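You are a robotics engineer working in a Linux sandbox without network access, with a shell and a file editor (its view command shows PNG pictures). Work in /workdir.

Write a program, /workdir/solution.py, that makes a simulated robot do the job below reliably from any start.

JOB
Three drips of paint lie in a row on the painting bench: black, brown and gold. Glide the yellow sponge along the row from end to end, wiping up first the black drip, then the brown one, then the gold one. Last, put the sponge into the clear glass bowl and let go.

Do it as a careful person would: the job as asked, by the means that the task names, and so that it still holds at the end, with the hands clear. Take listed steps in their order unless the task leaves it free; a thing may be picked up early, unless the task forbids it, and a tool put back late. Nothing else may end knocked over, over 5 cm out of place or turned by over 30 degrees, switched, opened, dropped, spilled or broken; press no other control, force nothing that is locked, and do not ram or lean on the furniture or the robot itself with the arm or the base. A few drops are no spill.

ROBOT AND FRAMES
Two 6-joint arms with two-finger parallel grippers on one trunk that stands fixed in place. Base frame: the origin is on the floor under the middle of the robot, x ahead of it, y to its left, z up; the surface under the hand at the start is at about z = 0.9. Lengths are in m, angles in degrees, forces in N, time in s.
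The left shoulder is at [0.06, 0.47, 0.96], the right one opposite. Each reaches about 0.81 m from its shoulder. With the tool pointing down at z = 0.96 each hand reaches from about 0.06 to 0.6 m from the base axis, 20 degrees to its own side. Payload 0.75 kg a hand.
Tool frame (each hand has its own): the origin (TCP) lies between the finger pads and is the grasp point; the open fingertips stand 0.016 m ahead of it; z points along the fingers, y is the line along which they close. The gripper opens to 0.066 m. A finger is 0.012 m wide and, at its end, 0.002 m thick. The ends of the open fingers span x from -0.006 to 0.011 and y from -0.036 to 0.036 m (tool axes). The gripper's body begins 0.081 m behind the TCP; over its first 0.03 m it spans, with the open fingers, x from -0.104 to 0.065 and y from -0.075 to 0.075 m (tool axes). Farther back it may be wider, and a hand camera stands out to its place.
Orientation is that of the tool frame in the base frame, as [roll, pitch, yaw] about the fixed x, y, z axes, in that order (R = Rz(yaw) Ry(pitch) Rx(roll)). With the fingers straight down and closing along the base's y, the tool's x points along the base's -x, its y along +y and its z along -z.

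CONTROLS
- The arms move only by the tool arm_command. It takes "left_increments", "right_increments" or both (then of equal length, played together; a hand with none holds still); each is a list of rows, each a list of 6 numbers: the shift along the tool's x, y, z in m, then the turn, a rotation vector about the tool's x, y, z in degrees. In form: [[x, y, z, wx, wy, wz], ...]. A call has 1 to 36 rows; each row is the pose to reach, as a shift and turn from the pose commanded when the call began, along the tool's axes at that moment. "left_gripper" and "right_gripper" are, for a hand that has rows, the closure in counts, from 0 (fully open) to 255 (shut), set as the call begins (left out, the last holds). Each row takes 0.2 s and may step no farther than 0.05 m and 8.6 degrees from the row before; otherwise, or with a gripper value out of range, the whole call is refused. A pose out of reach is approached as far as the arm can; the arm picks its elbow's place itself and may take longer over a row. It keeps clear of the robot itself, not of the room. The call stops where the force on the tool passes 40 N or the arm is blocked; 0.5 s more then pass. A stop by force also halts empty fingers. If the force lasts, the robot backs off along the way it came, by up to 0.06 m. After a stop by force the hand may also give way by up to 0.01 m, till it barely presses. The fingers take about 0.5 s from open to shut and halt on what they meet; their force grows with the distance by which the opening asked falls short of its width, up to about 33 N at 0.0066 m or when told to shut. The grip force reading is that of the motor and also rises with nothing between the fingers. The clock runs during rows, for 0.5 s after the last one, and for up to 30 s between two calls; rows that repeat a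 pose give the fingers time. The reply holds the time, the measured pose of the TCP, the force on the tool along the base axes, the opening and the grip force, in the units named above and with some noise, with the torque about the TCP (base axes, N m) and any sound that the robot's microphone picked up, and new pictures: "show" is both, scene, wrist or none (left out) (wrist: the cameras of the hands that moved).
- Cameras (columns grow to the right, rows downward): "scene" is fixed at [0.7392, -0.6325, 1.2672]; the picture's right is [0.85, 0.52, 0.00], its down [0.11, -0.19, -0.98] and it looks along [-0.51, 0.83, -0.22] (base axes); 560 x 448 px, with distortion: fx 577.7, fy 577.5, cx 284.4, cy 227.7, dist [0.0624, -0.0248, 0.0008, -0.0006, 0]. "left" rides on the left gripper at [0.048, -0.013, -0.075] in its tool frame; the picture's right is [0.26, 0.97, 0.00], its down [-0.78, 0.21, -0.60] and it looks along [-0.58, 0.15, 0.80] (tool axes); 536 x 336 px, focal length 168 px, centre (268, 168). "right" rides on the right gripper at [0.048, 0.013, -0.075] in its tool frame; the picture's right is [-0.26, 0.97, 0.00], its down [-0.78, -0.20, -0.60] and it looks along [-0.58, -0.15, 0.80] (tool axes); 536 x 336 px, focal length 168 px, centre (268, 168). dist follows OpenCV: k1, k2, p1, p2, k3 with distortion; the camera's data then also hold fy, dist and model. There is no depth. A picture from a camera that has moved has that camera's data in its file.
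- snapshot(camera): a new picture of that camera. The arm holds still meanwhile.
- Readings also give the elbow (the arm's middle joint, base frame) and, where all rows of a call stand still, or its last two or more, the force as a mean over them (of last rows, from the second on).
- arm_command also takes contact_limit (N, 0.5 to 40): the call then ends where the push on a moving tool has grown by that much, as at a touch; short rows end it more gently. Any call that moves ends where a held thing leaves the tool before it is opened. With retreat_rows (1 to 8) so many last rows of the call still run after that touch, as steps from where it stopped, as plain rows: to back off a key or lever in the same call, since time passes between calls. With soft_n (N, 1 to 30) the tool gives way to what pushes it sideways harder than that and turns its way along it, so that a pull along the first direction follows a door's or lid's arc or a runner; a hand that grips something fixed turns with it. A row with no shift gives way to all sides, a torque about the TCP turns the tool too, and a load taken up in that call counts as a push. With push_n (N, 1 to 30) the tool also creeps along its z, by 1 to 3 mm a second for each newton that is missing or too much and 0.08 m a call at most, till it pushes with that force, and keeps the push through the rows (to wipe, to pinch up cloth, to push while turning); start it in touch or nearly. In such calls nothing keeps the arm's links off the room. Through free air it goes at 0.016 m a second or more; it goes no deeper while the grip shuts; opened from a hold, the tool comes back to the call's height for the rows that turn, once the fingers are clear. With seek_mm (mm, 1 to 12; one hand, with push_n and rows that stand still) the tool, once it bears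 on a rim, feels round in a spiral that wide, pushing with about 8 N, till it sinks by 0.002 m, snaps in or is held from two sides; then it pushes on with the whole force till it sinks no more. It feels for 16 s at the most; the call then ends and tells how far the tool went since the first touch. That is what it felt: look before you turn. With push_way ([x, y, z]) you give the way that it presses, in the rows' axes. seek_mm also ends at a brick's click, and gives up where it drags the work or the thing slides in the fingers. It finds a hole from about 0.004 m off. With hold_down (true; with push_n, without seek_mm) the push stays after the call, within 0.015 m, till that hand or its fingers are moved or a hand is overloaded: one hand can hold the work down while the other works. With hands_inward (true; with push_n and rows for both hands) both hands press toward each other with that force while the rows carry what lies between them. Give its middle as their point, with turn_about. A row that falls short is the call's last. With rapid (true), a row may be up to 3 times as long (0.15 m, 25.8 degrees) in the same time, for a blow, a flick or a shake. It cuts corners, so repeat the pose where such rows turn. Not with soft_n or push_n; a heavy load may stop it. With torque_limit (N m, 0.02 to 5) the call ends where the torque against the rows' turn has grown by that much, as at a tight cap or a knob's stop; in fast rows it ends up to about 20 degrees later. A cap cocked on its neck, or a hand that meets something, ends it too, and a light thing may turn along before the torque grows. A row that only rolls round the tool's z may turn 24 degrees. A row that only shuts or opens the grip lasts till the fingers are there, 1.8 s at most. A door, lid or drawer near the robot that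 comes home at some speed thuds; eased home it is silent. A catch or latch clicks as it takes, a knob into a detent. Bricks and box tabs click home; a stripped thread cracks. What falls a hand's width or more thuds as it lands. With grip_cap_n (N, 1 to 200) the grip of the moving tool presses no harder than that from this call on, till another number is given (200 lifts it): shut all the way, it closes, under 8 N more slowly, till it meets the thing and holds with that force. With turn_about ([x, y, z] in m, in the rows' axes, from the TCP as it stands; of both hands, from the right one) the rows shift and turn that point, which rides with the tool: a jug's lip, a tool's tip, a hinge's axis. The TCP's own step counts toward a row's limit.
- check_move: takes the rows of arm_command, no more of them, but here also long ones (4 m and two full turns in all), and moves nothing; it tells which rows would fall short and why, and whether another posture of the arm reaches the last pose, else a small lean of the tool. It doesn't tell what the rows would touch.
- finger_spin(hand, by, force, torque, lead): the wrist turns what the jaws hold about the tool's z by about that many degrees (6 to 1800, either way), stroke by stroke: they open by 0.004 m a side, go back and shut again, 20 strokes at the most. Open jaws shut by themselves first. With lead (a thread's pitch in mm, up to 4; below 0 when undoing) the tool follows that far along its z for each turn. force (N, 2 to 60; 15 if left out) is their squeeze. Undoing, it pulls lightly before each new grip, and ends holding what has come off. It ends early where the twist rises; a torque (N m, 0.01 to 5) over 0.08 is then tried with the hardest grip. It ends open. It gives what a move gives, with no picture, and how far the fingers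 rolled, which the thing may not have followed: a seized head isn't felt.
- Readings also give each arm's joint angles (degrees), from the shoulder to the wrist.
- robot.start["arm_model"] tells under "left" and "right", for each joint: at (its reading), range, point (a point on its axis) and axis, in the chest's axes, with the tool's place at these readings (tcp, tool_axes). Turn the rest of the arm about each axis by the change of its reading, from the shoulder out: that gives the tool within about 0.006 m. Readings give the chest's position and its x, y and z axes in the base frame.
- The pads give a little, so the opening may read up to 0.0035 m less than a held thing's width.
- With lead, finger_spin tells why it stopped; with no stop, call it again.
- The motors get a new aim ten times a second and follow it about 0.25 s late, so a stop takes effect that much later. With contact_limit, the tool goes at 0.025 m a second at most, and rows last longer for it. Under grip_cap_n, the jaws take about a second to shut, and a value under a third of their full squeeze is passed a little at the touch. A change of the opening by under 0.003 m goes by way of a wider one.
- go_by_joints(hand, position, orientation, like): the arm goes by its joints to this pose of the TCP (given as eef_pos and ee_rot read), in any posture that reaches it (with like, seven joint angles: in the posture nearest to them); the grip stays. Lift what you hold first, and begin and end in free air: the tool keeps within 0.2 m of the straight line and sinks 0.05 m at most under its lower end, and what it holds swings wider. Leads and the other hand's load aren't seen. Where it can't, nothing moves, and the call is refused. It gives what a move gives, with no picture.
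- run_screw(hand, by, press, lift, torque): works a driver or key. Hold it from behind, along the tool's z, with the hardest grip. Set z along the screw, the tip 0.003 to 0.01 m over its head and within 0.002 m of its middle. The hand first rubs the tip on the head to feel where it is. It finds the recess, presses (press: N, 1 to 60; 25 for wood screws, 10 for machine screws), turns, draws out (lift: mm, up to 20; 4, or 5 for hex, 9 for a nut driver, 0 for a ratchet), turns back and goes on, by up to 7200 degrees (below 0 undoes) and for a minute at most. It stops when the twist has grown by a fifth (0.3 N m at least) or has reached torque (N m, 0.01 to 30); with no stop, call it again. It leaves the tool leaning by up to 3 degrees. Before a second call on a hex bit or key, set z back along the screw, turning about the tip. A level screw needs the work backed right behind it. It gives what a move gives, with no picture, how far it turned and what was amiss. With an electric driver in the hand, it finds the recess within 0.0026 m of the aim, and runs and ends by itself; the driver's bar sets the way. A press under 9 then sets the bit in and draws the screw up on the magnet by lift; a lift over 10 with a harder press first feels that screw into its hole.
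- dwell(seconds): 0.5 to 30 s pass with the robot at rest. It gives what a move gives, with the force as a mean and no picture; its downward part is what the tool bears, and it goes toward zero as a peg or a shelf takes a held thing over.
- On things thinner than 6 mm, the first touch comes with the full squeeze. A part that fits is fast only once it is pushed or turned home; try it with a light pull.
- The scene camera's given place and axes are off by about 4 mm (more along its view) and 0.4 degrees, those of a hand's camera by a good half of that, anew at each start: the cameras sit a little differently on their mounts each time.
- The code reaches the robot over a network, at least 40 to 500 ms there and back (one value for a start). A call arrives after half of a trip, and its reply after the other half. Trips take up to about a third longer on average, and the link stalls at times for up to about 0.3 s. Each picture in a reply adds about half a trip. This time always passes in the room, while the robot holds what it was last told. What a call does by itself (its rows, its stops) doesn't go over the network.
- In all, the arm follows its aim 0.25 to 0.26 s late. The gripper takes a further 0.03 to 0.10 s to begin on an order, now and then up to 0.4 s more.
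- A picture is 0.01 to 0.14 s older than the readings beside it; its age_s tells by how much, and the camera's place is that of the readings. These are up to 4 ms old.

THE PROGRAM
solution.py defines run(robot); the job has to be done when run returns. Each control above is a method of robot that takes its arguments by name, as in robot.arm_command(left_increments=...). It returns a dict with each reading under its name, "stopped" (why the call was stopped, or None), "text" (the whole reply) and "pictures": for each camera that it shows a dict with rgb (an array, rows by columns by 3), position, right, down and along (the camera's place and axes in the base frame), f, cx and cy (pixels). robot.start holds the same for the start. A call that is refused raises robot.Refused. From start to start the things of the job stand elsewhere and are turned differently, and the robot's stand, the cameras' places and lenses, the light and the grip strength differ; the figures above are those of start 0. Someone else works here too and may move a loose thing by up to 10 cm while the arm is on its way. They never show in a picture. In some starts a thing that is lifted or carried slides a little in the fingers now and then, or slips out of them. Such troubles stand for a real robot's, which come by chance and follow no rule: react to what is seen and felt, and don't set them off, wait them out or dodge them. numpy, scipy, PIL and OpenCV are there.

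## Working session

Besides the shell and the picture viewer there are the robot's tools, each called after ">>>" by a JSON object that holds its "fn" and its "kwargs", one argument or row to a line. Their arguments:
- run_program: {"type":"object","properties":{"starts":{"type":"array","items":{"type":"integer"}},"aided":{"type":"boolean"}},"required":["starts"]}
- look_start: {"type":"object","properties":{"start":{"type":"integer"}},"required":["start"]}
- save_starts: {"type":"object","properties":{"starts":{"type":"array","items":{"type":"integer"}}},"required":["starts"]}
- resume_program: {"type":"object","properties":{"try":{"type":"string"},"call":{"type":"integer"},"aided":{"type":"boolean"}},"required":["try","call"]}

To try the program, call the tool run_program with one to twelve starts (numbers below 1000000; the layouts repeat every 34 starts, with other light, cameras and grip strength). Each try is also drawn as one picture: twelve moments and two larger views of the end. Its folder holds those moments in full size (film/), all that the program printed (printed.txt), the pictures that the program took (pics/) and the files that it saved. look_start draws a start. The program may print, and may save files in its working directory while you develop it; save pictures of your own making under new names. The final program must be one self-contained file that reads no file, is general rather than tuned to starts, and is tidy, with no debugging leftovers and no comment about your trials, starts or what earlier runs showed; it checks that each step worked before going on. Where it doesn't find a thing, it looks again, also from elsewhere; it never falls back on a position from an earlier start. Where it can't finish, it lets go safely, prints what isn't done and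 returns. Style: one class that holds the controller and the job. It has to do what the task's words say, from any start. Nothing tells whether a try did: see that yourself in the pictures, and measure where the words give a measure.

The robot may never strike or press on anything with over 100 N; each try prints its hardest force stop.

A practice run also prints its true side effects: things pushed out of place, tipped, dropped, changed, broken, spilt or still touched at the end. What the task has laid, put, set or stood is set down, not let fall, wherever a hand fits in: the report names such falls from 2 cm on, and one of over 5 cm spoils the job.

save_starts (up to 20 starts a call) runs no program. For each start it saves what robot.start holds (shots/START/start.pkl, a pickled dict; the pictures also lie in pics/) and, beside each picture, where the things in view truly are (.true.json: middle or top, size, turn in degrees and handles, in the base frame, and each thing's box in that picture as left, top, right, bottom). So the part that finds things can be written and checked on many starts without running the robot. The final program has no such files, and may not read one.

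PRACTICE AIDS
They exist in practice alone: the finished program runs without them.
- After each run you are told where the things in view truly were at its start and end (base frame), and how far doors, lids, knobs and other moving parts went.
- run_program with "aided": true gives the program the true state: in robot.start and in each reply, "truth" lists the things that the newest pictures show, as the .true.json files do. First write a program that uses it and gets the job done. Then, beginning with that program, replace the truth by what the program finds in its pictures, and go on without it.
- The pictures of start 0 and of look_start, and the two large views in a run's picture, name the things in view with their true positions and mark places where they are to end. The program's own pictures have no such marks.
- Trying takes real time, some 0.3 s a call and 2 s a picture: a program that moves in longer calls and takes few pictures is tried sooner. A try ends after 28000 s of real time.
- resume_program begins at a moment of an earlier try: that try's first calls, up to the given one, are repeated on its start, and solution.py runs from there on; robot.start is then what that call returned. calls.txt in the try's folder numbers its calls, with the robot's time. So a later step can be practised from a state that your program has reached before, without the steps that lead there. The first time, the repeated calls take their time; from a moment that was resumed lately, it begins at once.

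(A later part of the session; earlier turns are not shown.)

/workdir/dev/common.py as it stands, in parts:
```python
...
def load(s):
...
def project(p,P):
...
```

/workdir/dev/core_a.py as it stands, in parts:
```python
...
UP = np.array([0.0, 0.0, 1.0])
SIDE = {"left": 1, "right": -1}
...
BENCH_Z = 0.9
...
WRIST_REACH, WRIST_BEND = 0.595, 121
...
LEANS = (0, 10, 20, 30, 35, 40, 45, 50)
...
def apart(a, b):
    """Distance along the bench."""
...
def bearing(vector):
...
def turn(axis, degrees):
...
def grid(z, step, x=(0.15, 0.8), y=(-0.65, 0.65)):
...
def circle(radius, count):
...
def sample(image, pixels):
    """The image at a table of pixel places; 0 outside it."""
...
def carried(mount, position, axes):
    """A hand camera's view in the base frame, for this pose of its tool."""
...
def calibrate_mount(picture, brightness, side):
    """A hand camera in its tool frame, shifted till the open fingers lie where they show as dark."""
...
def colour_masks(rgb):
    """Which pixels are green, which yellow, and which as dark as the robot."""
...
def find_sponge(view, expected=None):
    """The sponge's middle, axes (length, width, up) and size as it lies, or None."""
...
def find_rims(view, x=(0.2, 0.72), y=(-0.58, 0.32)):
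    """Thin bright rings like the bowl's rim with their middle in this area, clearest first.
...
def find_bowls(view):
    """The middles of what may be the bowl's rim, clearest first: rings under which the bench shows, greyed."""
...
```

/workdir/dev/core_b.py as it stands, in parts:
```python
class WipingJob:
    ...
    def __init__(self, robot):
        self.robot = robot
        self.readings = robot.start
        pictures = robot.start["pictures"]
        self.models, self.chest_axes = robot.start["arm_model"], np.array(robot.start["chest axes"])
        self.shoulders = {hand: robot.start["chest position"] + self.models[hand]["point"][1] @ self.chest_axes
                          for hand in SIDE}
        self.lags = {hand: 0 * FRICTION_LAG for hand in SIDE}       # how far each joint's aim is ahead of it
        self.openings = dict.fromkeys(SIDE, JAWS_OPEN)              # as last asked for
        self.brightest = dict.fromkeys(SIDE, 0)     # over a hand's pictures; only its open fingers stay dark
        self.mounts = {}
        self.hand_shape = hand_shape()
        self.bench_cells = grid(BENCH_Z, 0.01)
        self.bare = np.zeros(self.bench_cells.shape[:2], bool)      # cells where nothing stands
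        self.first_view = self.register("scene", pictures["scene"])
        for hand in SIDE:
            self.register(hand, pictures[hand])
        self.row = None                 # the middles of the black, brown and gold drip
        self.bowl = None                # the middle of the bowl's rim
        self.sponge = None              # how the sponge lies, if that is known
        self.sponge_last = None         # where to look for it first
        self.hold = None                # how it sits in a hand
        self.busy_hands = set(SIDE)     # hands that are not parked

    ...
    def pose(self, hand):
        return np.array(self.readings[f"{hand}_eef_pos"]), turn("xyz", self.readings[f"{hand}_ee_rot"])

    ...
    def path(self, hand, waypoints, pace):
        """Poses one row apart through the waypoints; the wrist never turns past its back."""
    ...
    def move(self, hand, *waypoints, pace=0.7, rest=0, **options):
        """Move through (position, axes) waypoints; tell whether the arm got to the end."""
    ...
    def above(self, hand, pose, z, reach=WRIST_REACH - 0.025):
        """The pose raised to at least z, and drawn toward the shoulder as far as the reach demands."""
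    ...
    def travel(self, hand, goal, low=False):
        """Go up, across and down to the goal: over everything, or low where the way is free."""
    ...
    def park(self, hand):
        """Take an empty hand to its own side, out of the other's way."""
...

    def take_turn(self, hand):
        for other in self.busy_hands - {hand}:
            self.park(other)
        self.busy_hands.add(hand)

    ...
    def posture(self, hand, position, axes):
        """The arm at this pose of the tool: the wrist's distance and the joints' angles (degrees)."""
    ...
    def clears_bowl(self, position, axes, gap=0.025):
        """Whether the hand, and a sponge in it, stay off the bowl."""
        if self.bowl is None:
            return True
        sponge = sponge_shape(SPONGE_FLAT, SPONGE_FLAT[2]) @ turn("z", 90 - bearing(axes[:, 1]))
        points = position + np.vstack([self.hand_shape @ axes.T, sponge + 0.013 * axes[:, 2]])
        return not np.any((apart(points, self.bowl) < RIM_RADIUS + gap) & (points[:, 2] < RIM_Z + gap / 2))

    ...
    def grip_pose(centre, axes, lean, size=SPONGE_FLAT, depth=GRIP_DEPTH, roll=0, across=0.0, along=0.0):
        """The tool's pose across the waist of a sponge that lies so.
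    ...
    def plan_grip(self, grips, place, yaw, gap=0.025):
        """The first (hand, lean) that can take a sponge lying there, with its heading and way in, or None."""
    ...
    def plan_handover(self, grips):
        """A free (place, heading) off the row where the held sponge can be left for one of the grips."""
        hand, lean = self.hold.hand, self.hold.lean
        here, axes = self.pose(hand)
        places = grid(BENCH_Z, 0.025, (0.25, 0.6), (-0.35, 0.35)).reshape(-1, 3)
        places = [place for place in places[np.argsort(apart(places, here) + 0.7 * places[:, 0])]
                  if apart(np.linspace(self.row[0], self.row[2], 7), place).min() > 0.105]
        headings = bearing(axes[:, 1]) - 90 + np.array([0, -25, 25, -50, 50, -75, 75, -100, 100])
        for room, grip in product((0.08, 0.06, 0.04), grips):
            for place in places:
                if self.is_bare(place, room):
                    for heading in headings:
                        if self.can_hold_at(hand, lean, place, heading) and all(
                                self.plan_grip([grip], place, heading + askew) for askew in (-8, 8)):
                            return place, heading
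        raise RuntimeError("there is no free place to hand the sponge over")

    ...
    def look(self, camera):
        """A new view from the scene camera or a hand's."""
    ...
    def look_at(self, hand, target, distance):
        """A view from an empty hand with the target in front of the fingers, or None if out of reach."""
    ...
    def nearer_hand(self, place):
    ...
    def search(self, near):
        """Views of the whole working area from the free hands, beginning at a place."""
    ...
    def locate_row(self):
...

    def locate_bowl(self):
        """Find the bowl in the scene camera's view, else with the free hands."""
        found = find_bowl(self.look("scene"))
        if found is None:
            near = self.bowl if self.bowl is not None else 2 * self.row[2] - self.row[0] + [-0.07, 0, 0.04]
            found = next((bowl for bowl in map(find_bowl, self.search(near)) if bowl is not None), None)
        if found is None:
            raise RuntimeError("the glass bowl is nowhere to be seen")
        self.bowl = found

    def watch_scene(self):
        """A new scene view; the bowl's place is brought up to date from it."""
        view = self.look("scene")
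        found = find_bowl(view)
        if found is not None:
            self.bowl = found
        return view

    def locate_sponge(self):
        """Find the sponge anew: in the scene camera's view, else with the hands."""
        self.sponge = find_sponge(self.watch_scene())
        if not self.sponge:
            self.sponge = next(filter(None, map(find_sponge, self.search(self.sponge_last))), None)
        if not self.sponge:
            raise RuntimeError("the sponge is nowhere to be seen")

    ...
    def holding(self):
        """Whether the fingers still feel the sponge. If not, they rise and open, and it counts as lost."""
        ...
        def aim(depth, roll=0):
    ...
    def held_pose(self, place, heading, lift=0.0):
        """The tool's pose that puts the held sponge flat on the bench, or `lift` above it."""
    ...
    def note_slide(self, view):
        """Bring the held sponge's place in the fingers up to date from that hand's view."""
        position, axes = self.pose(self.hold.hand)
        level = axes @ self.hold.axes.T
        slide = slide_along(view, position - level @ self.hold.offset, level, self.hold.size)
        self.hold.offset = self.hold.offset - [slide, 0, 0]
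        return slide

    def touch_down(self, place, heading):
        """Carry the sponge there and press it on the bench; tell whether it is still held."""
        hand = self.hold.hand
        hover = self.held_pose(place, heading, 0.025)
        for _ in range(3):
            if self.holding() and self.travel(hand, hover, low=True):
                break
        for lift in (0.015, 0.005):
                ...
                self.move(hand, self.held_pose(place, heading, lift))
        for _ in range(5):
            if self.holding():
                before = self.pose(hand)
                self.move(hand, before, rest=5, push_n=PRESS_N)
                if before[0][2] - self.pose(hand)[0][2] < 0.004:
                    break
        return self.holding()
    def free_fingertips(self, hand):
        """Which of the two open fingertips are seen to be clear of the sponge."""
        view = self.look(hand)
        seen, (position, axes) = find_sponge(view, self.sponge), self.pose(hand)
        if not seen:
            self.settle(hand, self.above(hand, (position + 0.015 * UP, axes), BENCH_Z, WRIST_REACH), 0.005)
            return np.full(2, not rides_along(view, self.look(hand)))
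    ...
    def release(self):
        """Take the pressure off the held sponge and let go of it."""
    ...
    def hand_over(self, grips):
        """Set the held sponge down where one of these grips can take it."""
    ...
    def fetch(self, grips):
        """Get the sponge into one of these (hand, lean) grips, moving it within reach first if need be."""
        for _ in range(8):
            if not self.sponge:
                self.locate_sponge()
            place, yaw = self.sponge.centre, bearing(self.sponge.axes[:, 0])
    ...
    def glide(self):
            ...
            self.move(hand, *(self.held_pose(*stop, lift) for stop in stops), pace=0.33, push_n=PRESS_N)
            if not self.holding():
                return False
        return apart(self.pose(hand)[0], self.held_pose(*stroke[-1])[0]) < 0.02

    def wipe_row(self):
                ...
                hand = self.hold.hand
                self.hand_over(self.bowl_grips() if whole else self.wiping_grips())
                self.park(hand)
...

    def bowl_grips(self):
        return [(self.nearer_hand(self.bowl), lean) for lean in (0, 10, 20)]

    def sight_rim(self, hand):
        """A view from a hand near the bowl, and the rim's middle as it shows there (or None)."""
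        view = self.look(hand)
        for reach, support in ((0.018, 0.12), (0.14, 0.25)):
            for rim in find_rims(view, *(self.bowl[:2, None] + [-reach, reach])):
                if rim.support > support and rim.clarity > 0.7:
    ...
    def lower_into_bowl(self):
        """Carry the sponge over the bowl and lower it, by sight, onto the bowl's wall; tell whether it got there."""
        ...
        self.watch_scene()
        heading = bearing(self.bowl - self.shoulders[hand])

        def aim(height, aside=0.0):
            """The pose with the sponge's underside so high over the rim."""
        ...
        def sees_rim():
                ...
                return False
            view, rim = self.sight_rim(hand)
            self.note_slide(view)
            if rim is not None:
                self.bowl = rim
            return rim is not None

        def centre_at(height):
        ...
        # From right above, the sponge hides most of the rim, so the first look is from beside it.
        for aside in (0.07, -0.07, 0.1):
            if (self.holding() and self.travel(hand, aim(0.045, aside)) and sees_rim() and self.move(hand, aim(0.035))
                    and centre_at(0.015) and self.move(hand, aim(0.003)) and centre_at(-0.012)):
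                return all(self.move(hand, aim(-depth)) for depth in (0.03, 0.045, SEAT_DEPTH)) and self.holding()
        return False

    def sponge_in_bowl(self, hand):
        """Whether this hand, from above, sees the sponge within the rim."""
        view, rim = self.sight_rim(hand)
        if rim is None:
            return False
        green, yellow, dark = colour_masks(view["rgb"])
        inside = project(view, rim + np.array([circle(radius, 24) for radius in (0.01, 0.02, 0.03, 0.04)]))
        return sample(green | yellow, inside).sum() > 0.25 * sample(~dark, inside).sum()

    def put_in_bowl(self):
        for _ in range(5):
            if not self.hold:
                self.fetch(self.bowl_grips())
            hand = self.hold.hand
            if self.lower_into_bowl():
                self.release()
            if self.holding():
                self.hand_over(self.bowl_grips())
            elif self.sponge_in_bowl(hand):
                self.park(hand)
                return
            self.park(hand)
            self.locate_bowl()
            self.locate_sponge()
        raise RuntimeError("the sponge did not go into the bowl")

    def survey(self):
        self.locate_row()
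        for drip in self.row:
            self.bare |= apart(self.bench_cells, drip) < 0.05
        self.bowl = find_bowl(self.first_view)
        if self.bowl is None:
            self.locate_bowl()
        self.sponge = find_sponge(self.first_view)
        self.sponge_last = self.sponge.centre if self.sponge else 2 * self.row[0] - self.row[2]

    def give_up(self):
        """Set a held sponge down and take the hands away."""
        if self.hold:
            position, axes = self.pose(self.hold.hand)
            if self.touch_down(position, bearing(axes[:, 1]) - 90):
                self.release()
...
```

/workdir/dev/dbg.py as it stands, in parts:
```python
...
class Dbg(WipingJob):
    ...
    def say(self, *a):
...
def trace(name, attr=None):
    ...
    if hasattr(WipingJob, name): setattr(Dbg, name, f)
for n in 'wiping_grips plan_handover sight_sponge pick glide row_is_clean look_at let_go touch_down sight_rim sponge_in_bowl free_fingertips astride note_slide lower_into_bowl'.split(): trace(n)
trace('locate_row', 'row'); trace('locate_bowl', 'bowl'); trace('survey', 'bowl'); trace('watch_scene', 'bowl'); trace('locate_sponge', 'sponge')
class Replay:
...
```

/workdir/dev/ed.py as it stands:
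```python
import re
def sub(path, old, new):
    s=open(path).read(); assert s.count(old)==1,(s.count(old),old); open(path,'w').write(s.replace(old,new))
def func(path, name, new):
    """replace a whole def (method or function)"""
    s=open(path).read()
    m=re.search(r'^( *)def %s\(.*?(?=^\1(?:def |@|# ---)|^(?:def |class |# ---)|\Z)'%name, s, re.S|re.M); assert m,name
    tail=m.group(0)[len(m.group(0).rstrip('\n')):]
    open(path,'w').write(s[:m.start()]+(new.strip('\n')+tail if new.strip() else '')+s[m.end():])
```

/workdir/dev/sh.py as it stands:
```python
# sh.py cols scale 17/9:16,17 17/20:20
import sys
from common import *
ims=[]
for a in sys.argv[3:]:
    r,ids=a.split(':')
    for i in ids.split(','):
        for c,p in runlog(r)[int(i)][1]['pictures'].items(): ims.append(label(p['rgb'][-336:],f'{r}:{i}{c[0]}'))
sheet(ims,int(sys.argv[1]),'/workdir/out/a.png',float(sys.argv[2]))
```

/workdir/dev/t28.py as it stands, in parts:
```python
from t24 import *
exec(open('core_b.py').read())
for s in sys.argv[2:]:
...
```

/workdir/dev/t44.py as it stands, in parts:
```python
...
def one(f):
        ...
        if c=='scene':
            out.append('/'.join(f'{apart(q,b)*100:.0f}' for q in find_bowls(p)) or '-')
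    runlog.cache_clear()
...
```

View /workdir/out/a.png

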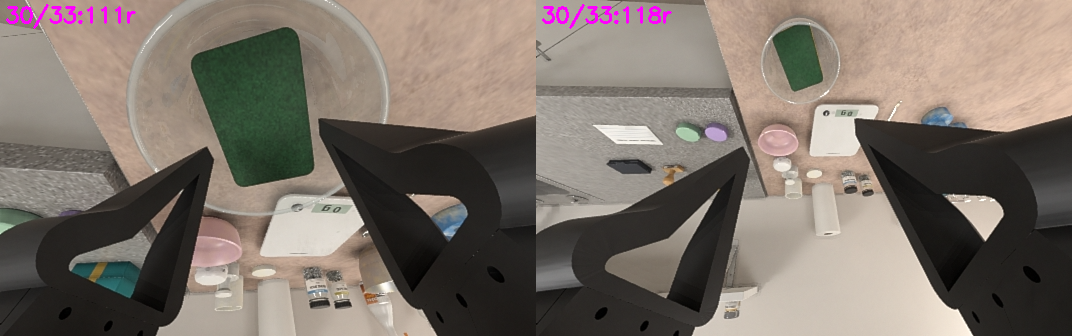

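```bash
cd /workdir/dev; cat > /tmp/e.py <<'E'
import sys; sys.path.insert(0,'.')
from ed import *
B='core_b.py'
sub(B,'''        self.bowl = None                # the middle of the bowl's rim
''','''        self.bowl = None                # the middle of the bowl's rim
        self.other_rings = []           # what else looks like a rim to the scene camera
''')
sub(B,'''        self.sponge_last = None         # where to look for it first
''','''        self.sponge_last = None         # where it was last on the bench, or was lost
''')
sub(B,'''        if self.bowl is None:
            return True
''','')
sub(B,'''        here, axes = self.pose(hand)
        places = grid(BENCH_Z, 0.025''','''        places = grid(BENCH_Z, 0.025''')
sub(B,'apart(places, here) + 0.7','apart(places, self.sponge_last) + 0.7')
sub(B,'headings = bearing(axes[:, 1]) - 90 + np.array','headings = bearing(self.pose(hand)[1][:, 1]) - 90 + np.array')
func(B,'locate_bowl','''
    def locate_bowl(self):
        """Find the bowl anew: with the free hands, else in the scene camera's view."""
        found = next(filter(None, map(find_bowls, self.search(self.bowl))), None) or find_bowls(self.look("scene"))
        if not found:
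            raise RuntimeError("the glass bowl is nowhere to be seen")
        self.bowl = found[0]
''')
func(B,'watch_scene','''
    def watch_scene(self):
        """A new scene view; the bowl, which someone may have shifted, is followed in it."""
        view = self.look("scene")
        found = [place for place in find_bowls(view)
                 if apart(place, self.bowl) < 0.14 and all(apart(place, ring) > 0.03 for ring in self.other_rings)]
        self.bowl = min(found, key=lambda place: apart(place, self.bowl), default=self.bowl)
        return view
''')
sub(B,'''        self.hold.offset = self.hold.offset - [slide, 0, 0]
        return slide
''','''        self.hold.offset = self.hold.offset - [slide, 0, 0]
''')
sub(B,'''        for _ in range(5):
            if self.holding():
                before = self.pose(hand)''','''        for _ in range(8):
            if self.holding():
                before = self.pose(hand)''')
sub(B,'self.pose(hand)[0][2] < 0.004:','self.pose(hand)[0][2] < 0.002:')
sub(B,'''            if not self.holding():
                return False
        return apart(self.pose(hand)[0], self.held_pose(*stroke[-1])[0]) < 0.02''','''            if not self.holding():
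                return False
        self.sponge_last = stroke[-1][0]
        return apart(self.pose(hand)[0], self.held_pose(*stroke[-1])[0]) < 0.02''')
func(B,'bowl_grips','''
    def bowl_grips(self):
        """The most upright (hand, lean) pairs that can hold the sponge over the bowl."""
        hand = self.nearer_hand(self.bowl)
        over, outward = self.bowl + 0.06 * UP, turn("z", bearing(self.bowl - self.shoulders[hand]))
        return [(hand, lean) for lean in LEANS
                if self.posture(hand, *self.grip_pose(over, outward, lean)).span < WRIST_REACH][:3]
''')
func(B,'sight_rim','''
    def sight_rim(self, view):
        """Update the bowl's place from the view of a hand near it; tell whether its rim shows there."""
        for reach, support in ((0.018, 0.12), (0.14, 0.25)):
            for rim in find_rims(view, *(self.bowl[:2, None] + [-reach, reach])):
                if rim.support > support and rim.clarity > 0.7:
                    self.bowl = rim.centre
                    return True
        return False
''')
sub(B,'''        self.watch_scene()
        heading = bearing(self.bowl - self.shoulders[hand])
''','''        heading = bearing(self.bowl - self.shoulders[hand])
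''')
sub(B,'''            view, rim = self.sight_rim(hand)
            self.note_slide(view)
            if rim is not None:
                self.bowl = rim
            return rim is not None
''','''            view = self.look(hand)
            self.note_slide(view)
            return self.sight_rim(view)
''')
sub(B,'''        for aside in (0.07, -0.07, 0.1):
            if (self.holding() and self.travel(hand, aim(0.045, aside)) and sees_rim() and self.move(hand, aim(0.035))
                    and centre_at(0.015) and self.move(hand, aim(0.003)) and centre_at(-0.012)):
''','''        for lookout in product((0.045, 0.1), (0.07, -0.07)):
            self.watch_scene()
            if (self.holding() and self.travel(hand, self.above(hand, aim(*lookout), BENCH_Z, WRIST_REACH))
                    and sees_rim() and self.move(hand, aim(0.035)) and centre_at(0.015)
                    and self.move(hand, aim(0.003)) and centre_at(-0.012)):
''')
func(B,'sponge_in_bowl','''
    def sponge_in_bowl(self, hand):
        """Whether this hand, from above, sees the sponge within the rim."""
        view = self.look_at(hand, self.bowl, 0.12) or self.look(hand)
        self.sight_rim(view)
        green, yellow, dark = colour_masks(view["rgb"])
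        inside = project(view, self.bowl + np.array([circle(radius, 24) for radius in (0.01, 0.02, 0.03, 0.04)]))
        return sample(green | yellow, inside).sum() > 0.25 * sample(~dark, inside).sum()
''')
func(B,'put_in_bowl','''
    def put_in_bowl(self):
        for _ in range(5):
            self.fetch(self.bowl_grips())
            hand = self.hold.hand
            if self.lower_into_bowl():
                self.release()
            if self.holding():
                self.hand_over(self.bowl_grips())
                self.locate_bowl()
            elif self.sponge_in_bowl(hand):
                self.park(hand)
                return
            self.park_hands()
            self.locate_sponge()
        raise RuntimeError("the sponge did not go into the bowl")
''')
func(B,'survey','''
    def survey(self):
        """Find the row, the bowl and the sponge. What is in doubt is looked for beyond the row's ends first."""
        self.locate_row()
        for drip in self.row:
            self.bare |= apart(self.bench_cells, drip) < 0.05
        bowls = find_bowls(self.first_view)
        self.bowl = bowls[0] if bowls else 2 * self.row[2] - self.row[0] + [-0.07, 0, 0.04]
        if len(bowls) != 1:
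            self.locate_bowl()
        self.other_rings = [rim.place for rim in find_rims(self.first_view)
                            if rim.support > 0.4 and apart(rim.place, self.bowl) > 0.08]
        self.sponge = find_sponge(self.first_view)
        self.sponge_last = self.sponge.centre if self.sponge else 2 * self.row[0] - self.row[2]
''')
sub(B,'''    def take_turn(self, hand):
        for other''','''    def park_hands(self):
        for hand in SIDE:
            self.park(hand)

    def take_turn(self, hand):
        """Make room for this hand to work."""
        for other''')
sub(B,'''        for hand in SIDE:
            self.park(hand)

    def run(self):''','''        self.park_hands()

    def run(self):''')
sub('dbg.py','touch_down sight_rim sponge_in_bowl free_fingertips astride note_slide','touch_down sponge_in_bowl free_fingertips astride')
sub('dbg.py',"trace('locate_row', 'row');","trace('sight_rim', 'bowl'); trace('locate_row', 'row');")
E
python3 /tmp/e.py
cat > t47.py <<'E'
# bowl candidates in start pictures of all cameras
from t24 import *
from common import load
from multiprocessing import Pool
def one(s):
    d,th=load(s); b=np.array([t for n,t in th.items() if 'glass' in n][0]['centre']); out=[]
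    for c,p in d['pictures'].items():
        if c in SIDE:
            m=calibrate_mount(p,p['rgb'].mean(2),SIDE[c]); p=dict(carried(m,np.array(d[c+'_eef_pos']),turn('xyz',d[c+'_ee_rot'])),rgb=p['rgb'])
        out.append(c[0]+('/'.join(f'{apart(q,b)*100:.0f}' for q in find_bowls(p)) or '-'))
        if c=='scene': out.append('('+','.join(f'{apart(r.place,b)*100:.0f}' for r in find_rims(p) if r.support>.4 and apart(r.place,b)>.05)+')')
    return f'{s}:'+''.join(out).replace('()','')
with Pool(2) as p: print(' '.join(p.map(one,range(80))))
E
python3 t47.py
```

```text
0:s1r1l- 1:s1(68,66,67,34)r-l- 2:s1(37)r-l- 3:s1(36,32,15,46,39,32,20)r3l- 4:s0(37,36,40)r-l- 5:s0(50,47)r1l- 6:s0(21,28,39,65,16)r-l- 7:s0(58,39,58,69,26)r-l- 8:s0(47,50,31)r1l- 9:s1(12,12,39,12)r2l- 10:s2(21,46,19)r2l- 11:s1(43,13)r-l- 12:s1(43,70,37)r1l- 13:s2(49,27,39,43)r1l- 14:s3r1l3 15:s1(58,57,43)r-l- 16:s1(12,11)r-l- 17:s2(13,13,12)r-l- 18:s3/13(15,13,38,36,45,35,45)r2l- 19:s1(19,21,21,12)r-l- 20:s-(44,43,56,6,47,48,47,59)r-l- 21:s1(18,42,22,38)r-l- 22:s0(34,23,40,17)r-l- 23:s0(55,53,39)r-l- 24:s3(36,35,39,23,50,41,52)r-l- 25:s3(43,19,16,16,33)r2l- 26:s1(27,25,40,17,73,16)r-l- 27:s1(47,44)r-l- 28:s0(54,30)r-l- 29:s0r1l- 30:s1(39,41)r2l- 31:s1(32,45)r-l3 32:s1(22,19,23,21,9,35)r2l- 33:s2(15)r-l- 34:s2r1l1 35:s1r4l- 36:s1/18(19,18,21,34,42,22,36)r-l- 37:s1(19,15)r3l- 38:s0(35,44,36)r-l- 39:s3(17,18,36,35)r-l- 40:s-(40,25)r1l- 41:s2(18,16,31,29,49)r-l- 42:s2(16,40,17,37,41)r-l- 43:s2(18)r2l- 44:s1(20,31,19)r1l- 45:s1(36,39,35,41)r2l- 46:s1(48,65)r1l- 47:s1(37,46,42)r1l- 48:s1(16,47,8,18)r1l3 49:s1(50,42)r-l- 50:s1(40,35)r-l- 51:s1(42)r-l- 52:s1(35,43)r1l- 53:s2(28,27)r-l- 54:s0(22,19,24,17,14)r-l- 55:s1r2l- 56:s1(32,14)r-l- 57:s-(22,44,42,59,39,42,24)r-l- 58:s1(70,71,42,17,42,49,22)r1l- 59:s1(38,39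,34,28)r2l- 60:s0(56,69,28)r-l- 61:s0(49)r2l- 62:s1(20,57,10)r-l- 63:s2(27)r1l1 64:s1r-l- 65:s1(13,9)r-l- 66:s2(15,17,18)r-l- 67:s0r-l- 68:s2r1l1 69:s1(17)r-l- 70:s0(41)r1l- 71:s1(40,25,38,43)r3l- 72:s1(16,18,17,26,6)r0l- 73:s0(48,34)r1l- 74:s1(27,60)r-l- 75:s1(57,51,64)r3l- 76:s2(19,18,17,17)r1l- 77:s2r2l- 78:s1(20,21,21)r1l- 79:s2(40,41,37,43)r2l-
```

```bash
cd /workdir/dev; cat > e15.py <<'E'

def EXP(j):
    rng = np.random.default_rng(int(j.first_view['rgb'].sum()))
    def shift():
        a = rng.uniform(0, 2 * np.pi); return 0.1 * np.array([np.cos(a), np.sin(a), 0])
    # the sponge is believed to lie 10 cm off at the first and the second fetch; the bowl too, unseen by the scene camera
    fetch, lower, watch = j.fetch, j.lower_into_bowl, j.watch_scene
    n = [0, 0]
    def f(grips):
        n[0] += 1
        if n[0] <= 2 and j.sponge:
            while True:
                d = shift()
                if j.plan_grip(grips, j.sponge.centre + d, bearing(j.sponge.axes[:, 0])) or rng.random() < 0.05: break
            j.sponge.centre = j.sponge_last = j.sponge.centre + d; j.say('SHIFT sponge', d)
        return fetch(grips)
    def l():
        n[1] += 1
        if n[1] == 1:
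            d = shift(); j.bowl = j.bowl + d; j.say('SHIFT bowl', d)
            j.watch_scene = lambda: None
        try: return lower()
        finally: j.watch_scene = watch
    j.fetch, j.lower_into_bowl = f, l
    j.run()
E
cat core_a.py core_b.py dbg.py e15.py > ../solution.py; python3 -c "import sys; sys.path.insert(0,'..'); import solution"
```

```text
(no output)
```

>>> {"fn": "run_program", "kwargs": {
  "starts": [33,36,39,40,57,41,45,46],
  "aided": true
}}

```text
start 33: the program ran to its end; ended at 153 s after 124 calls; force stops 0; side effects: none; picture: runs/031_start33/film.png
truly, at the start (base frame, m): sponge middle [0.41, 0.269, 0.916]; glass test bowl middle [0.424, -0.3, 0.94], turned 88.0 degrees; kitchen scale tare button middle [0.564, -0.225, 0.919], slid to -0.0 (shut 0.0, open 0.002); blue mould plunger middle [0.59, 0.105, 0.932], turned -90.0 degrees
truly, at the end (base frame, m): sponge middle [0.422, -0.304, 0.94]; glass test bowl middle [0.423, -0.301, 0.94], turned 87.0 degrees; shower steamer middle [0.63, -0.525, 0.921], turned -90.0 degrees; shower steamer middle [0.63, -0.6, 0.921], turned -90.0 degrees; kitchen scale tare button middle [0.564, -0.225, 0.919], slid to -0.0 (shut 0.0, open 0.002); pink weighing bowl middle [0.65, -0.355, 0.926], turned -90.0 degrees
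truly, parts that move: kitchen scale tare button slides from 0 (shut) to 2 (open) mm: -0 at the start, -0 to -0 on the way, -0 at the end; airbrush power button slides from 0 (shut) to 2 (open) mm: -0 at the start, -0 to -0 on the way, -0 at the end; dial turns from 0 (shut) to 355 (open) degrees: 0 at the start, 0 to 0 on the way, 0 at the end

start 36: the program ran to its end; ended at 208 s after 148 calls; force stops 0; side effects: none; picture: runs/031_start36/film.png
truly, at the start (base frame, m): sponge middle [0.49, 0.38, 0.916]; glass test bowl middle [0.43, -0.193, 0.94], turned 24.0 degrees; blue mould plunger middle [0.64, 0.155, 0.932], turned -90.0 degrees; shower steamer middle [0.68, -0.475, 0.921], turned -90.0 degrees
truly, at the end (base frame, m): sponge middle [0.429, -0.192, 0.937]; glass test bowl middle [0.429, -0.194, 0.94], turned 26.0 degrees
truly, parts that move: kitchen scale tare button slides from 0 (shut) to 2 (open) mm: -0 at the start, -0 to -0 on the way, -0 at the end; turntable plate turns from 0 (shut) to 360 (open) degrees: 0 at the start, 0 to 0 on the way, 0 at the end; dial turns from 0 (shut) to 355 (open) degrees: 0 at the start, 0 to 0 on the way, 0 at the end

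start 39: the program ran to its end; ended at 158 s after 161 calls; force stops 1, the hardest at 40 N; side effects: none; picture: runs/031_start39/film.png
truly, at the start (base frame, m): sponge middle [0.589, 0.321, 0.916]; glass test bowl middle [0.471, -0.233, 0.94], turned -39.0 degrees
truly, at the end (base frame, m): sponge middle [0.469, -0.234, 0.939]; glass test bowl middle [0.47, -0.233, 0.94], turned -38.0 degrees
truly, parts that move: turntable plate turns from 0 (shut) to 360 (open) degrees: 0 at the start, 0 to 0 on the way, 0 at the end; kitchen scale tare button slides from 0 (shut) to 2 (open) mm: -0 at the start, -0 to -0 on the way, -0 at the end; dial turns from 0 (shut) to 355 (open) degrees: 0 at the start, 0 to 0 on the way, 0 at the end

start 40: the program ran to its end; ended at 232 s after 216 calls; force stops 0; side effects: none; picture: runs/031_start40/film.png
truly, at the start (base frame, m): sponge middle [0.351, 0.188, 0.916]; glass test bowl middle [0.402, -0.381, 0.94], turned 150.0 degrees; kitchen scale tare button middle [0.564, -0.275, 0.919], slid to -0.0 (shut 0.0, open 0.002); mint green paintbrush middle [0.587, 0.555, 0.904], turned -12.0 degrees; kitchen scale middle [0.65, -0.22, 0.909], turned -90.0 degrees; teaspoon middle [0.605, -0.085, 0.907], turned -6.0 degrees
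truly, at the end (base frame, m): sponge middle [0.412, -0.369, 0.951]; glass test bowl middle [0.407, -0.376, 0.94], turned 142.0 degrees; kitchen scale tare button middle [0.564, -0.275, 0.919], slid to -0.0 (shut 0.0, open 0.002); shower steamer middle [0.63, -0.575, 0.921], turned -90.0 degrees; pink weighing bowl middle [0.65, -0.405, 0.926], turned -90.0 degrees
truly, parts that move: kitchen scale tare button slides from 0 (shut) to 2 (open) mm: -0 at the start, -0 to -0 on the way, -0 at the end; dial turns from 0 (shut) to 355 (open) degrees: 0 at the start, 0 to 0 on the way, 0 at the end

start 57: the program ran to its end; ended at 173 s after 141 calls; force stops 0; side effects: none; picture: runs/031_start57/film.png
truly, at the start (base frame, m): sponge middle [0.469, 0.351, 0.916]; glass test bowl middle [0.495, -0.31, 0.94], turned 83.0 degrees; kitchen scale tare button middle [0.614, -0.175, 0.919], slid to -0.0 (shut 0.0, open 0.002)
truly, at the end (base frame, m): sponge middle [0.489, -0.308, 0.938]; glass test bowl middle [0.493, -0.311, 0.94], turned 86.0 degrees
truly, parts that move: kitchen scale tare button slides from 0 (shut) to 2 (open) mm: -0 at the start, -0 to -0 on the way, -0 at the end; turntable plate turns from 0 (shut) to 360 (open) degrees: 0 at the start, 0 to 0 on the way, 0 at the end; dial turns from 0 (shut) to 355 (open) degrees: 0 at the start, 0 to 0 on the way, 0 at the end

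start 41: the program ran to its end; ended at 147 s after 136 calls; force stops 0; side effects: none; picture: runs/031_start41/film.png
truly, at the start (base frame, m): sponge middle [0.526, 0.282, 0.916]; glass test bowl middle [0.479, -0.341, 0.94], turned 160.0 degrees; kitchen scale tare button middle [0.614, -0.225, 0.919], slid to -0.0 (shut 0.0, open 0.002)
truly, at the end (base frame, m): sponge middle [0.479, -0.342, 0.94]; glass test bowl middle [0.479, -0.341, 0.94], turned 160.0 degrees
truly, parts that move: kitchen scale tare button slides from 0 (shut) to 2 (open) mm: -0 at the start, -0 to -0 on the way, -0 at the end; turntable plate turns from 0 (shut) to 360 (open) degrees: 0 at the start, 0 to 0 on the way, 0 at the end; airbrush power button slides from 0 (shut) to 2 (open) mm: -0 at the start, -0 to -0 on the way, -0 at the end; airbrush trigger slides from 0 (shut) to 4 (open) mm: -0 at the start, -0 to -0 on the way, -0 at the end; dial turns from 0 (shut) to 355 (open) degrees: 0 at the start, 0 to 0 on the way, 0 at the end

start 45: the program ran to its end; ended at 164 s after 155 calls; force stops 0; side effects: none; picture: runs/031_start45/film.png
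truly, at the start (base frame, m): sponge middle [0.361, 0.352, 0.916]; glass test bowl middle [0.36, -0.165, 0.94], turned -126.0 degrees; blue mould plunger middle [0.59, 0.205, 0.932], turned -90.0 degrees; shower steamer middle [0.63, -0.5, 0.921], turned -90.0 degrees; shower steamer middle [0.63, -0.425, 0.921], turned -90.0 degrees; blue mould sleeve middle [0.65, 0.31, 0.937], turned -90.0 degrees; teaspoon middle [0.605, 0.065, 0.907], turned -6.0 degrees
truly, at the end (base frame, m): sponge middle [0.361, -0.167, 0.937]; glass test bowl middle [0.358, -0.164, 0.94], turned -130.0 degrees; shower steamer middle [0.63, -0.5, 0.921], turned -90.0 degrees; shower steamer middle [0.63, -0.425, 0.921], turned -90.0 degrees
truly, parts that move: kitchen scale tare button slides from 0 (shut) to 2 (open) mm: -0 at the start, -0 to -0 on the way, -0 at the end; turntable plate turns from 0 (shut) to 360 (open) degrees: 0 at the start, 0 to 0 on the way, 0 at the end; dial turns from 0 (shut) to 355 (open) degrees: 0 at the start, 0 to 0 on the way, 0 at the end

start 46: the program ran to its end; ended at 172 s after 146 calls; force stops 0; side effects: none; picture: runs/031_start46/film.png
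truly, at the start (base frame, m): sponge middle [0.478, 0.314, 0.916]; glass test bowl middle [0.322, -0.305, 0.94], turned -6.0 degrees; kitchen scale tare button middle [0.564, -0.225, 0.919], slid to -0.0 (shut 0.0, open 0.002); blue mould plunger middle [0.59, 0.105, 0.932], turned -90.0 degrees
truly, at the end (base frame, m): sponge middle [0.32, -0.305, 0.937]; glass test bowl middle [0.322, -0.305, 0.94], turned -6.0 degrees; mint green paintbrush middle [0.587, 0.605, 0.904], turned -12.0 degrees; shower steamer middle [0.63, -0.525, 0.921], turned -90.0 degrees; shower steamer middle [0.63, -0.6, 0.921], turned -90.0 degrees; kitchen scale tare button middle [0.564, -0.225, 0.919], slid to -0.0 (shut 0.0, open 0.002); pink weighing bowl middle [0.65, -0.355, 0.926], turned -90.0 degrees
truly, parts that move: kitchen scale tare button slides from 0 (shut) to 2 (open) mm: -0 at the start, -0 to -0 on the way, -0 at the end; dial turns from 0 (shut) to 355 (open) degrees: 0 at the start, 0 to 0 on the way, 0 at the end
```

```bash
cd /workdir/dev; python3 t41.py 31; cat ../runs/031_*/printed.txt; for s in 33 36 39 40 57 41 45 46; do echo $s; grep -A999 'SHIFT bowl' ../runs/031_start$s/trace.txt | grep -E 'SHIFT|sight_rim' | head -4 | cut -c1-90 | tr '\n' ' '; echo; done; ./tr 31 40 100 999 q | grep -v TRUE
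```

```text
33: l45X l45_G-9_12C r0X r0B12oI
36:o l40X l40_G3^012C r0X r0B1112oI
39: l40Xa012 l40X l40_G-17!_12C r0X r0B12oI
40:o r50X l0_12 r40_G-10_12C r0XS r0B110012oI
41: l50XoS l50^G-11_022C r0X r0B22oI
45: l30X l30_G-1^12C r20XoS r0B1112oI
46: l50X l50_G-2_012C r0X r0B1122oI
57:o l40X l40_G-7_012C r0XS r0B12oI
33
[83 109.1] SHIFT bowl [0.081 0.058 0.   ] [87 115.6] sight_rim (view) -> True [ 0.417 -0.301  0.979] [90 118.9] sight_rim (view) -> True [ 0.419 -0.3    0.981] [92 120.4] sight_rim (view) -> True [ 0.419 -0.3    0.982] 
36
[94 141.8] SHIFT bowl [ 0.046 -0.089  0.   ] [98 148.6] sight_rim (view) -> True [ 0.429 -0.191  0.984] [101 151.9] sight_rim (view) -> True [ 0.428 -0.191  0.982] [104 154.9] sight_rim (view) -> True [ 0.428 -0.191  0.981] 
39
[124 124.3] SHIFT bowl [0.031 0.095 0.   ] [128 130.6] sight_rim (view) -> True [ 0.468 -0.226  0.977] [131 133.1] sight_rim (view) -> True [ 0.47  -0.228  0.981] [134 135.0] sight_rim (view) -> True [ 0.469 -0.23   0.98 ] 
40
[138 166.8] SHIFT bowl [-0.085 -0.053  0.   ] [142 171.8] sight_rim (view) -> True [ 0.429 -0.377  0.961] [145 174.3] sight_rim (view) -> True [ 0.402 -0.38   0.982] [147 175.7] sight_rim (view) -> True [ 0.401 -0.379  0.981] 
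57
[100 128.3] SHIFT bowl [-0.093 -0.037  0.   ] [104 135.5] sight_rim (view) -> True [ 0.514 -0.313  0.953] [107 138.9] sight_rim (view) -> True [ 0.493 -0.314  0.985] [109 140.5] sight_rim (view) -> True [ 0.491 -0.314  0.981] 
41
[97 113.7] SHIFT bowl [ 0.097 -0.024  0.   ] [101 118.6] sight_rim (view) -> True [ 0.478 -0.34   0.981] [104 120.6] sight_rim (view) -> True [ 0.475 -0.338  0.982] [106 121.5] sight_rim (view) -> True [ 0.474 -0.338  0.982] 
45
[88 105.2] SHIFT bowl [ 0.09  -0.044  0.   ] [92 110.6] sight_rim (view) -> False [ 0.448 -0.203  0.979] [95 113.4] sight_rim (view) -> False [ 0.448 -0.203  0.979] [98 116.5] sight_rim (view) -> True [ 0.444 -0.188  0.944] 
46
[90 114.9] SHIFT bowl [-0.03   0.095  0.   ] [94 120.3] sight_rim (view) -> True [ 0.31  -0.306  0.992] [97 123.7] sight_rim (view) -> True [ 0.323 -0.31   0.983] [99 125.2] sight_rim (view) -> True [ 0.323 -0.308  0.982] 
100 SS 0.003 
105 free_fingertips (right) -> [False True] 
109 free_fingertips (right) -> [True True] 
109 let_go (right,40,{[0.376 -0.226 0.909] [0. 0. -38.3]}) -> None 
113 row_is_clean () -> True 
113 SHIFT sponge [-0.094 0.033 0. ]
117 SS inf 
117 pick (right,0,140.516,-1) -> False 
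118 locate_sponge () -> None {[0.384 -0.225 0.917] [0.3 0.2 137.5] 0.472}
123 SS 0.009 
126 SS 0.001 
133 SS 0.009 
133 astride (right) -> True 
138 pick (right,0,317.460,-1) -> True 
138 SHIFT bowl [-0.085 -0.053 0. ]
142 sight_rim (view) -> True [0.429 -0.377 0.961]
145 sight_rim (view) -> True [0.402 -0.38 0.982]
147 sight_rim (view) -> True [0.401 -0.379 0.981]
150 sight_rim (view) -> True [0.401 -0.379 0.982]
153 lower_into_bowl () -> True 
158 SS 0.002 
169 free_fingertips (right) -> [True False] 
171 free_fingertips (right) -> [True False] 
175 SS 0.007 
186 free_fingertips (right) -> [False False] 
190 SS 0.018 
195 free_fingertips (right) -> [False False] 
199 SS 0.016 
204 free_fingertips (right) -> [True False] 
210 free_fingertips (right) -> [True True] 
210 let_go (right,0,{[0.401 -0.38 0.941] [0. 0. 9.4]}) -> None 
214 look_at (right,[0.401 -0.379 0.982],0.120) -> view 
214 sight_rim (view) -> True [0.406 -0.374 0.982]
214 sponge_in_bowl (right) -> True 
```

View /workdir/runs/031_start40/film.png

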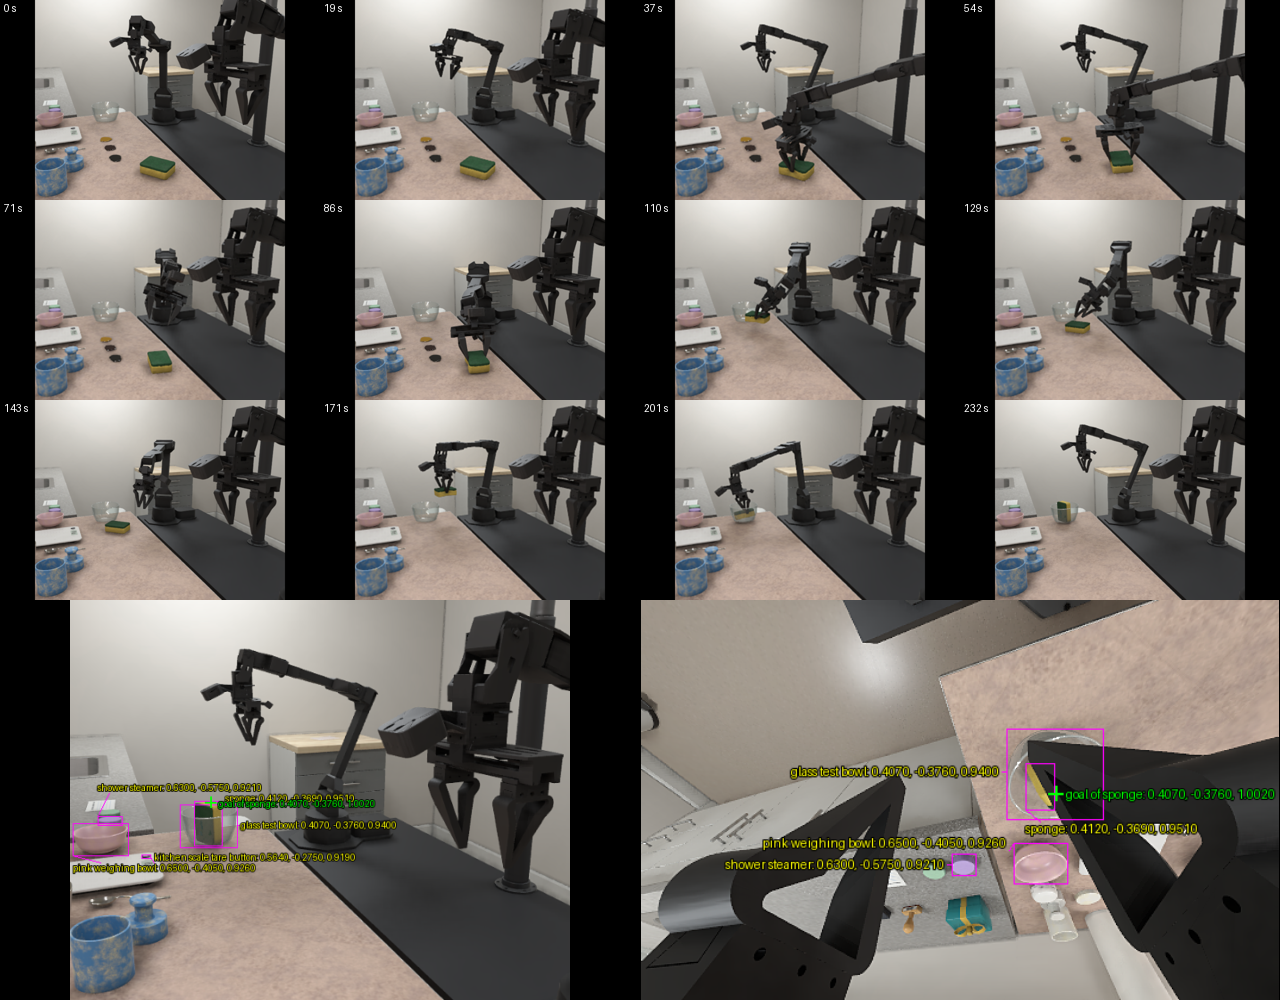

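```bash
cd /workdir/dev; cat > t48.py <<'E'
# in-bowl release: tcp z / sponge z per move
import sys,re,glob,numpy as np
for n in sys.argv[1:]:
  for f in sorted(glob.glob(f'/workdir/runs/{int(n):03d}_*/trace.txt')):
    out=[]; on=False
    for l in open(f):
        if 'lower_into' in l: on=True
        if not on: continue
        m=re.search(r'\. (.) (\d+) (P?) ?\[([-\d., ]+)\].*?(\[[-\d., ]+\])? *$',l)
        if m:
            z=float(m.group(4).split(',')[2]); t=eval(m.group(5))[2] if m.group(5) else np.nan
            out.append(f'{(z-.9)*1000:.0f}/{(t-.9)*1000:.0f}')
        elif 'free_f' in l: out.append('['+l[1:].split()[0]+':'+''.join(re.findall('[TF]',l))+']')
        elif 'let_go' in l: break
    print(re.search(r'start(\d+)',f).group(1),' '.join(out))
E
python3 t48.py 31; python3 sh.py 3 0.8 31/40:158,169,171,175,186,190,195,199,204
```

```text
33 56/38 60/42 61/42 64/42 66/41 71/42 68/39 77/46 71/41 83/42 75/39 85/40 77/40 [116:FT] 90/40 [118:TT]
36 65/45 66/46 67/43 66/40 60/40 76/43 65/38 80/44 69/37 83/47 73/37 87/50 77/40 [123:TF] 90/50 [125:TF] 75/38 63/34 58/37 62/38 58/37 73/37 63/37 77/37 66/37 81/37 70/37 85/37 75/37 [140:TF] 91/37 [142:TT]
39 56/41 61/45 61/43 66/42 61/42 75/42 66/38 79/39 70/39 84/39 73/39 87/39 78/39 [153:TF] 94/39 [155:TT]
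40 55/41 60/46 61/41 65/42 63/42 70/42 67/41 73/42 71/40 78/39 74/38 82/41 79/41 [169:TF] 91/48 [171:TF] 66/34 60/32 57/33 55/36 52/35 56/35 57/36 63/39 62/38 66/40 65/37 71/38 70/37 [186:FF] 57/34 50/32 47/32 61/43 68/46 73/50 76/53 [195:FF] 71/48 59/44 54/44 63/40 70/42 72/44 74/45 [204:TF] 75/46 82/51 98/67 113/82 [210:TT]
41 91/60 95/64 97/40 78/40 74/40 88/40 79/40 92/40 83/40 96/40 87/40 100/40 91/40 [128:TT] 108/40 [130:TT]
45 61/42 65/46 67/41 62/40 66/40 70/41 67/39 75/42 70/39 79/45 75/40 84/42 79/43 [130:FT] 91/51 [132:FT] 67/37 60/35 57/34 62/37 62/38 70/37 66/36 75/37 70/37 79/37 75/37 83/37 78/37 [147:FT] 89/37 [149:TT]
46 55/39 61/45 62/42 66/42 66/42 70/43 70/41 75/42 74/41 79/40 79/42 82/42 82/44 [121:TF] 91/49 [123:TF] 69/36 62/34 58/34 62/36 67/37 69/37 69/37 73/37 74/37 77/37 77/37 81/37 81/37 [138:TT] 92/37 [140:TT]
57 60/41 61/42 62/40 61/40 64/40 73/40 62/37 76/41 66/37 79/42 71/38 83/38 75/38 [133:TF] 87/38 [135:TT]
```

View /workdir/out/a.png

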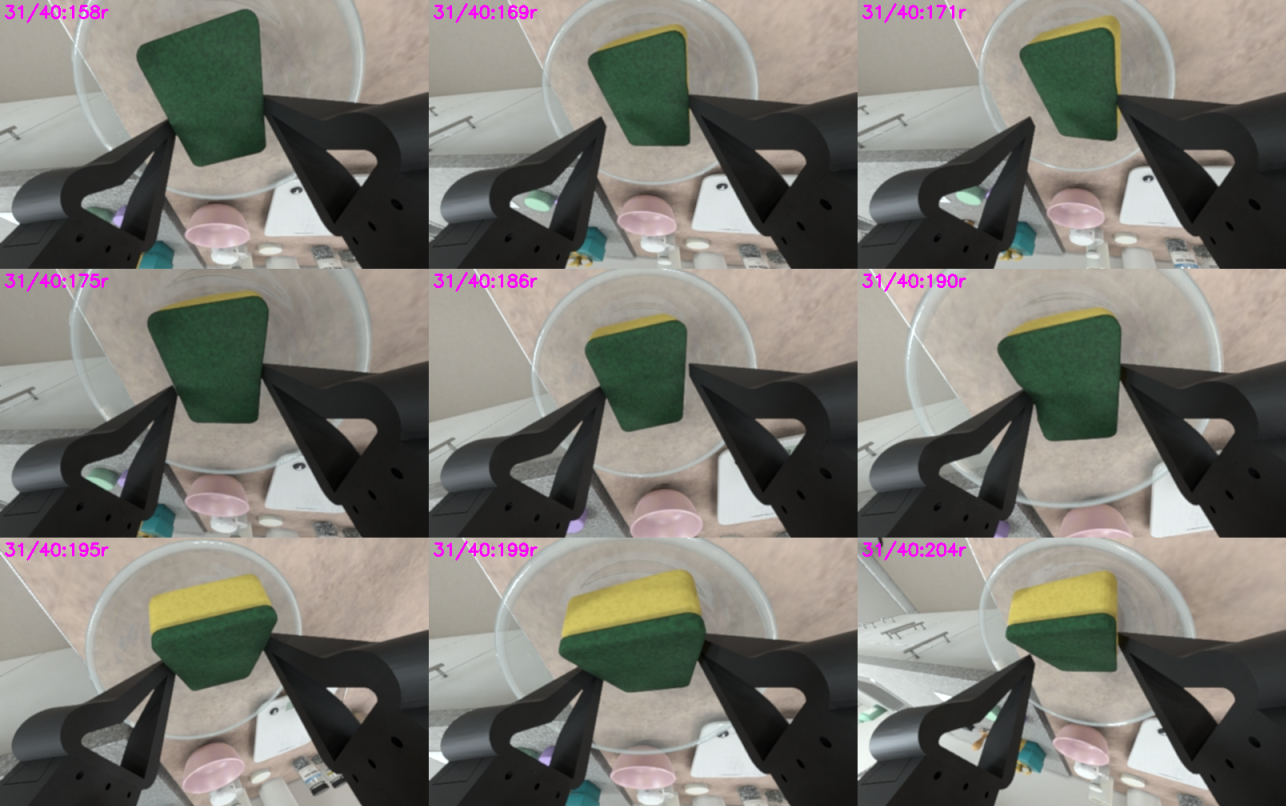

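```bash
cd /workdir/dev; ./tr 31 41 95 118
```

```text
95 . r 1 [0.4381,-0.1559,0.9648] [-177.6,-6.3,129.6] F [19.5,14.9,2.7] 0.0657 0.0 [0.434,-0.15,0.932]
96 . r 1 [0.4382,-0.1561,0.9656] [-178.0,-6.5,129.6] F [14.8,11.8,0.6] 0.0208 5.2 [0.434,-0.15,0.932]
97 pick (right,0,312.018,1) -> True 
97 SHIFT bowl [0.097 -0.024 0. ]
98 . r 3 [0.4303,-0.1621,1.0524] [-177.7,-6.4,129.2] F [-1.3,-1.1,-9.2] 0.0207 4.1 [0.427,-0.155,1.019]
99 . r 11 [0.4757,-0.3124,1.0884] [-178.8,-6.8,-166.4] F [-1.7,-0.5,-9.3] 0.0207 4.9 [0.469,-0.314,1.057]
100 . r 2 [0.5028,-0.3044,1.094] [-178.1,-5.7,-166.8] F [-27.4,-11.0,-16.5] 0.0207 4.8 [0.497,-0.306,1.062]
101 sight_rim (view) -> True [0.478 -0.34 0.981]
102 . r 2 [0.4883,-0.3352,1.073] [-177.9,-7.1,-167.0] F [27.4,9.5,10.2] 0.0207 4.2 [0.482,-0.338,1.042]
103 . r 1 [0.4859,-0.3375,1.0592] [-178.3,-6.6,-166.5] F [25.9,9.0,9.2] 0.0207 4.2 [0.48,-0.34,1.028]
104 sight_rim (view) -> True [0.475 -0.338 0.982]
105 . r 1 [0.4822,-0.3358,1.0603] [-177.8,-6.4,-167.3] F [26.5,8.6,9.8] 0.0207 4.3 [0.476,-0.338,1.029]
106 sight_rim (view) -> True [0.474 -0.338 0.982]
107 . r 1 [0.4817,-0.3342,1.048] [-178.2,-6.4,-166.6] F [24.9,7.6,8.9] 0.0207 4.4 [0.476,-0.337,1.016]
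108 . r 1 [0.4812,-0.3351,1.0324] [-177.9,-6.3,-167.0] F [24.0,8.1,6.8] 0.0207 4.0 [0.475,-0.338,1.001]
109 sight_rim (view) -> True [0.475 -0.338 0.982]
110 . r 1 [0.4814,-0.3352,1.0212] [-177.9,-6.2,-166.9] F [11.5,5.2,6.8] 0.0207 4.3 [0.475,-0.338,0.99]
111 . r 1 [0.4828,-0.3347,1.0002] [-178.0,-6.2,-166.9] F [3.3,1.4,7.0] 0.0207 4.4 [0.477,-0.338,0.969]
112 . r 1 [0.4821,-0.3357,0.9882] [-178.1,-6.4,-166.7] F [2.9,1.6,7.1] 0.0207 4.2 [0.476,-0.339,0.957]
112 lower_into_bowl () -> True 
113 . r 1 [0.4811,-0.336,0.9914] [-178.2,-6.9,-166.7] F [-11.9,-4.5,-4.4] 0.0207 4.7 [0.475,-0.339,0.96]
114 . r 1 [0.4823,-0.3356,0.9954] [-178.0,-6.5,-166.6] F [-9.4,-3.3,-8.1] 0.0207 4.5 [0.476,-0.339,0.964]
115 . r 1 [0.4828,-0.3354,0.9965] [-178.0,-6.5,-166.6] F [-6.0,-2.8,-5.9] 0.0661 0.0 [0.479,-0.342,0.94]
117 SS 0.004 
118 . r 1 [0.492,-0.3354,0.9779] [179.0,-5.1,-164.3] F [4.2,1.3,7.0] 0.0661 0.1 [0.479,-0.342,0.94]
```

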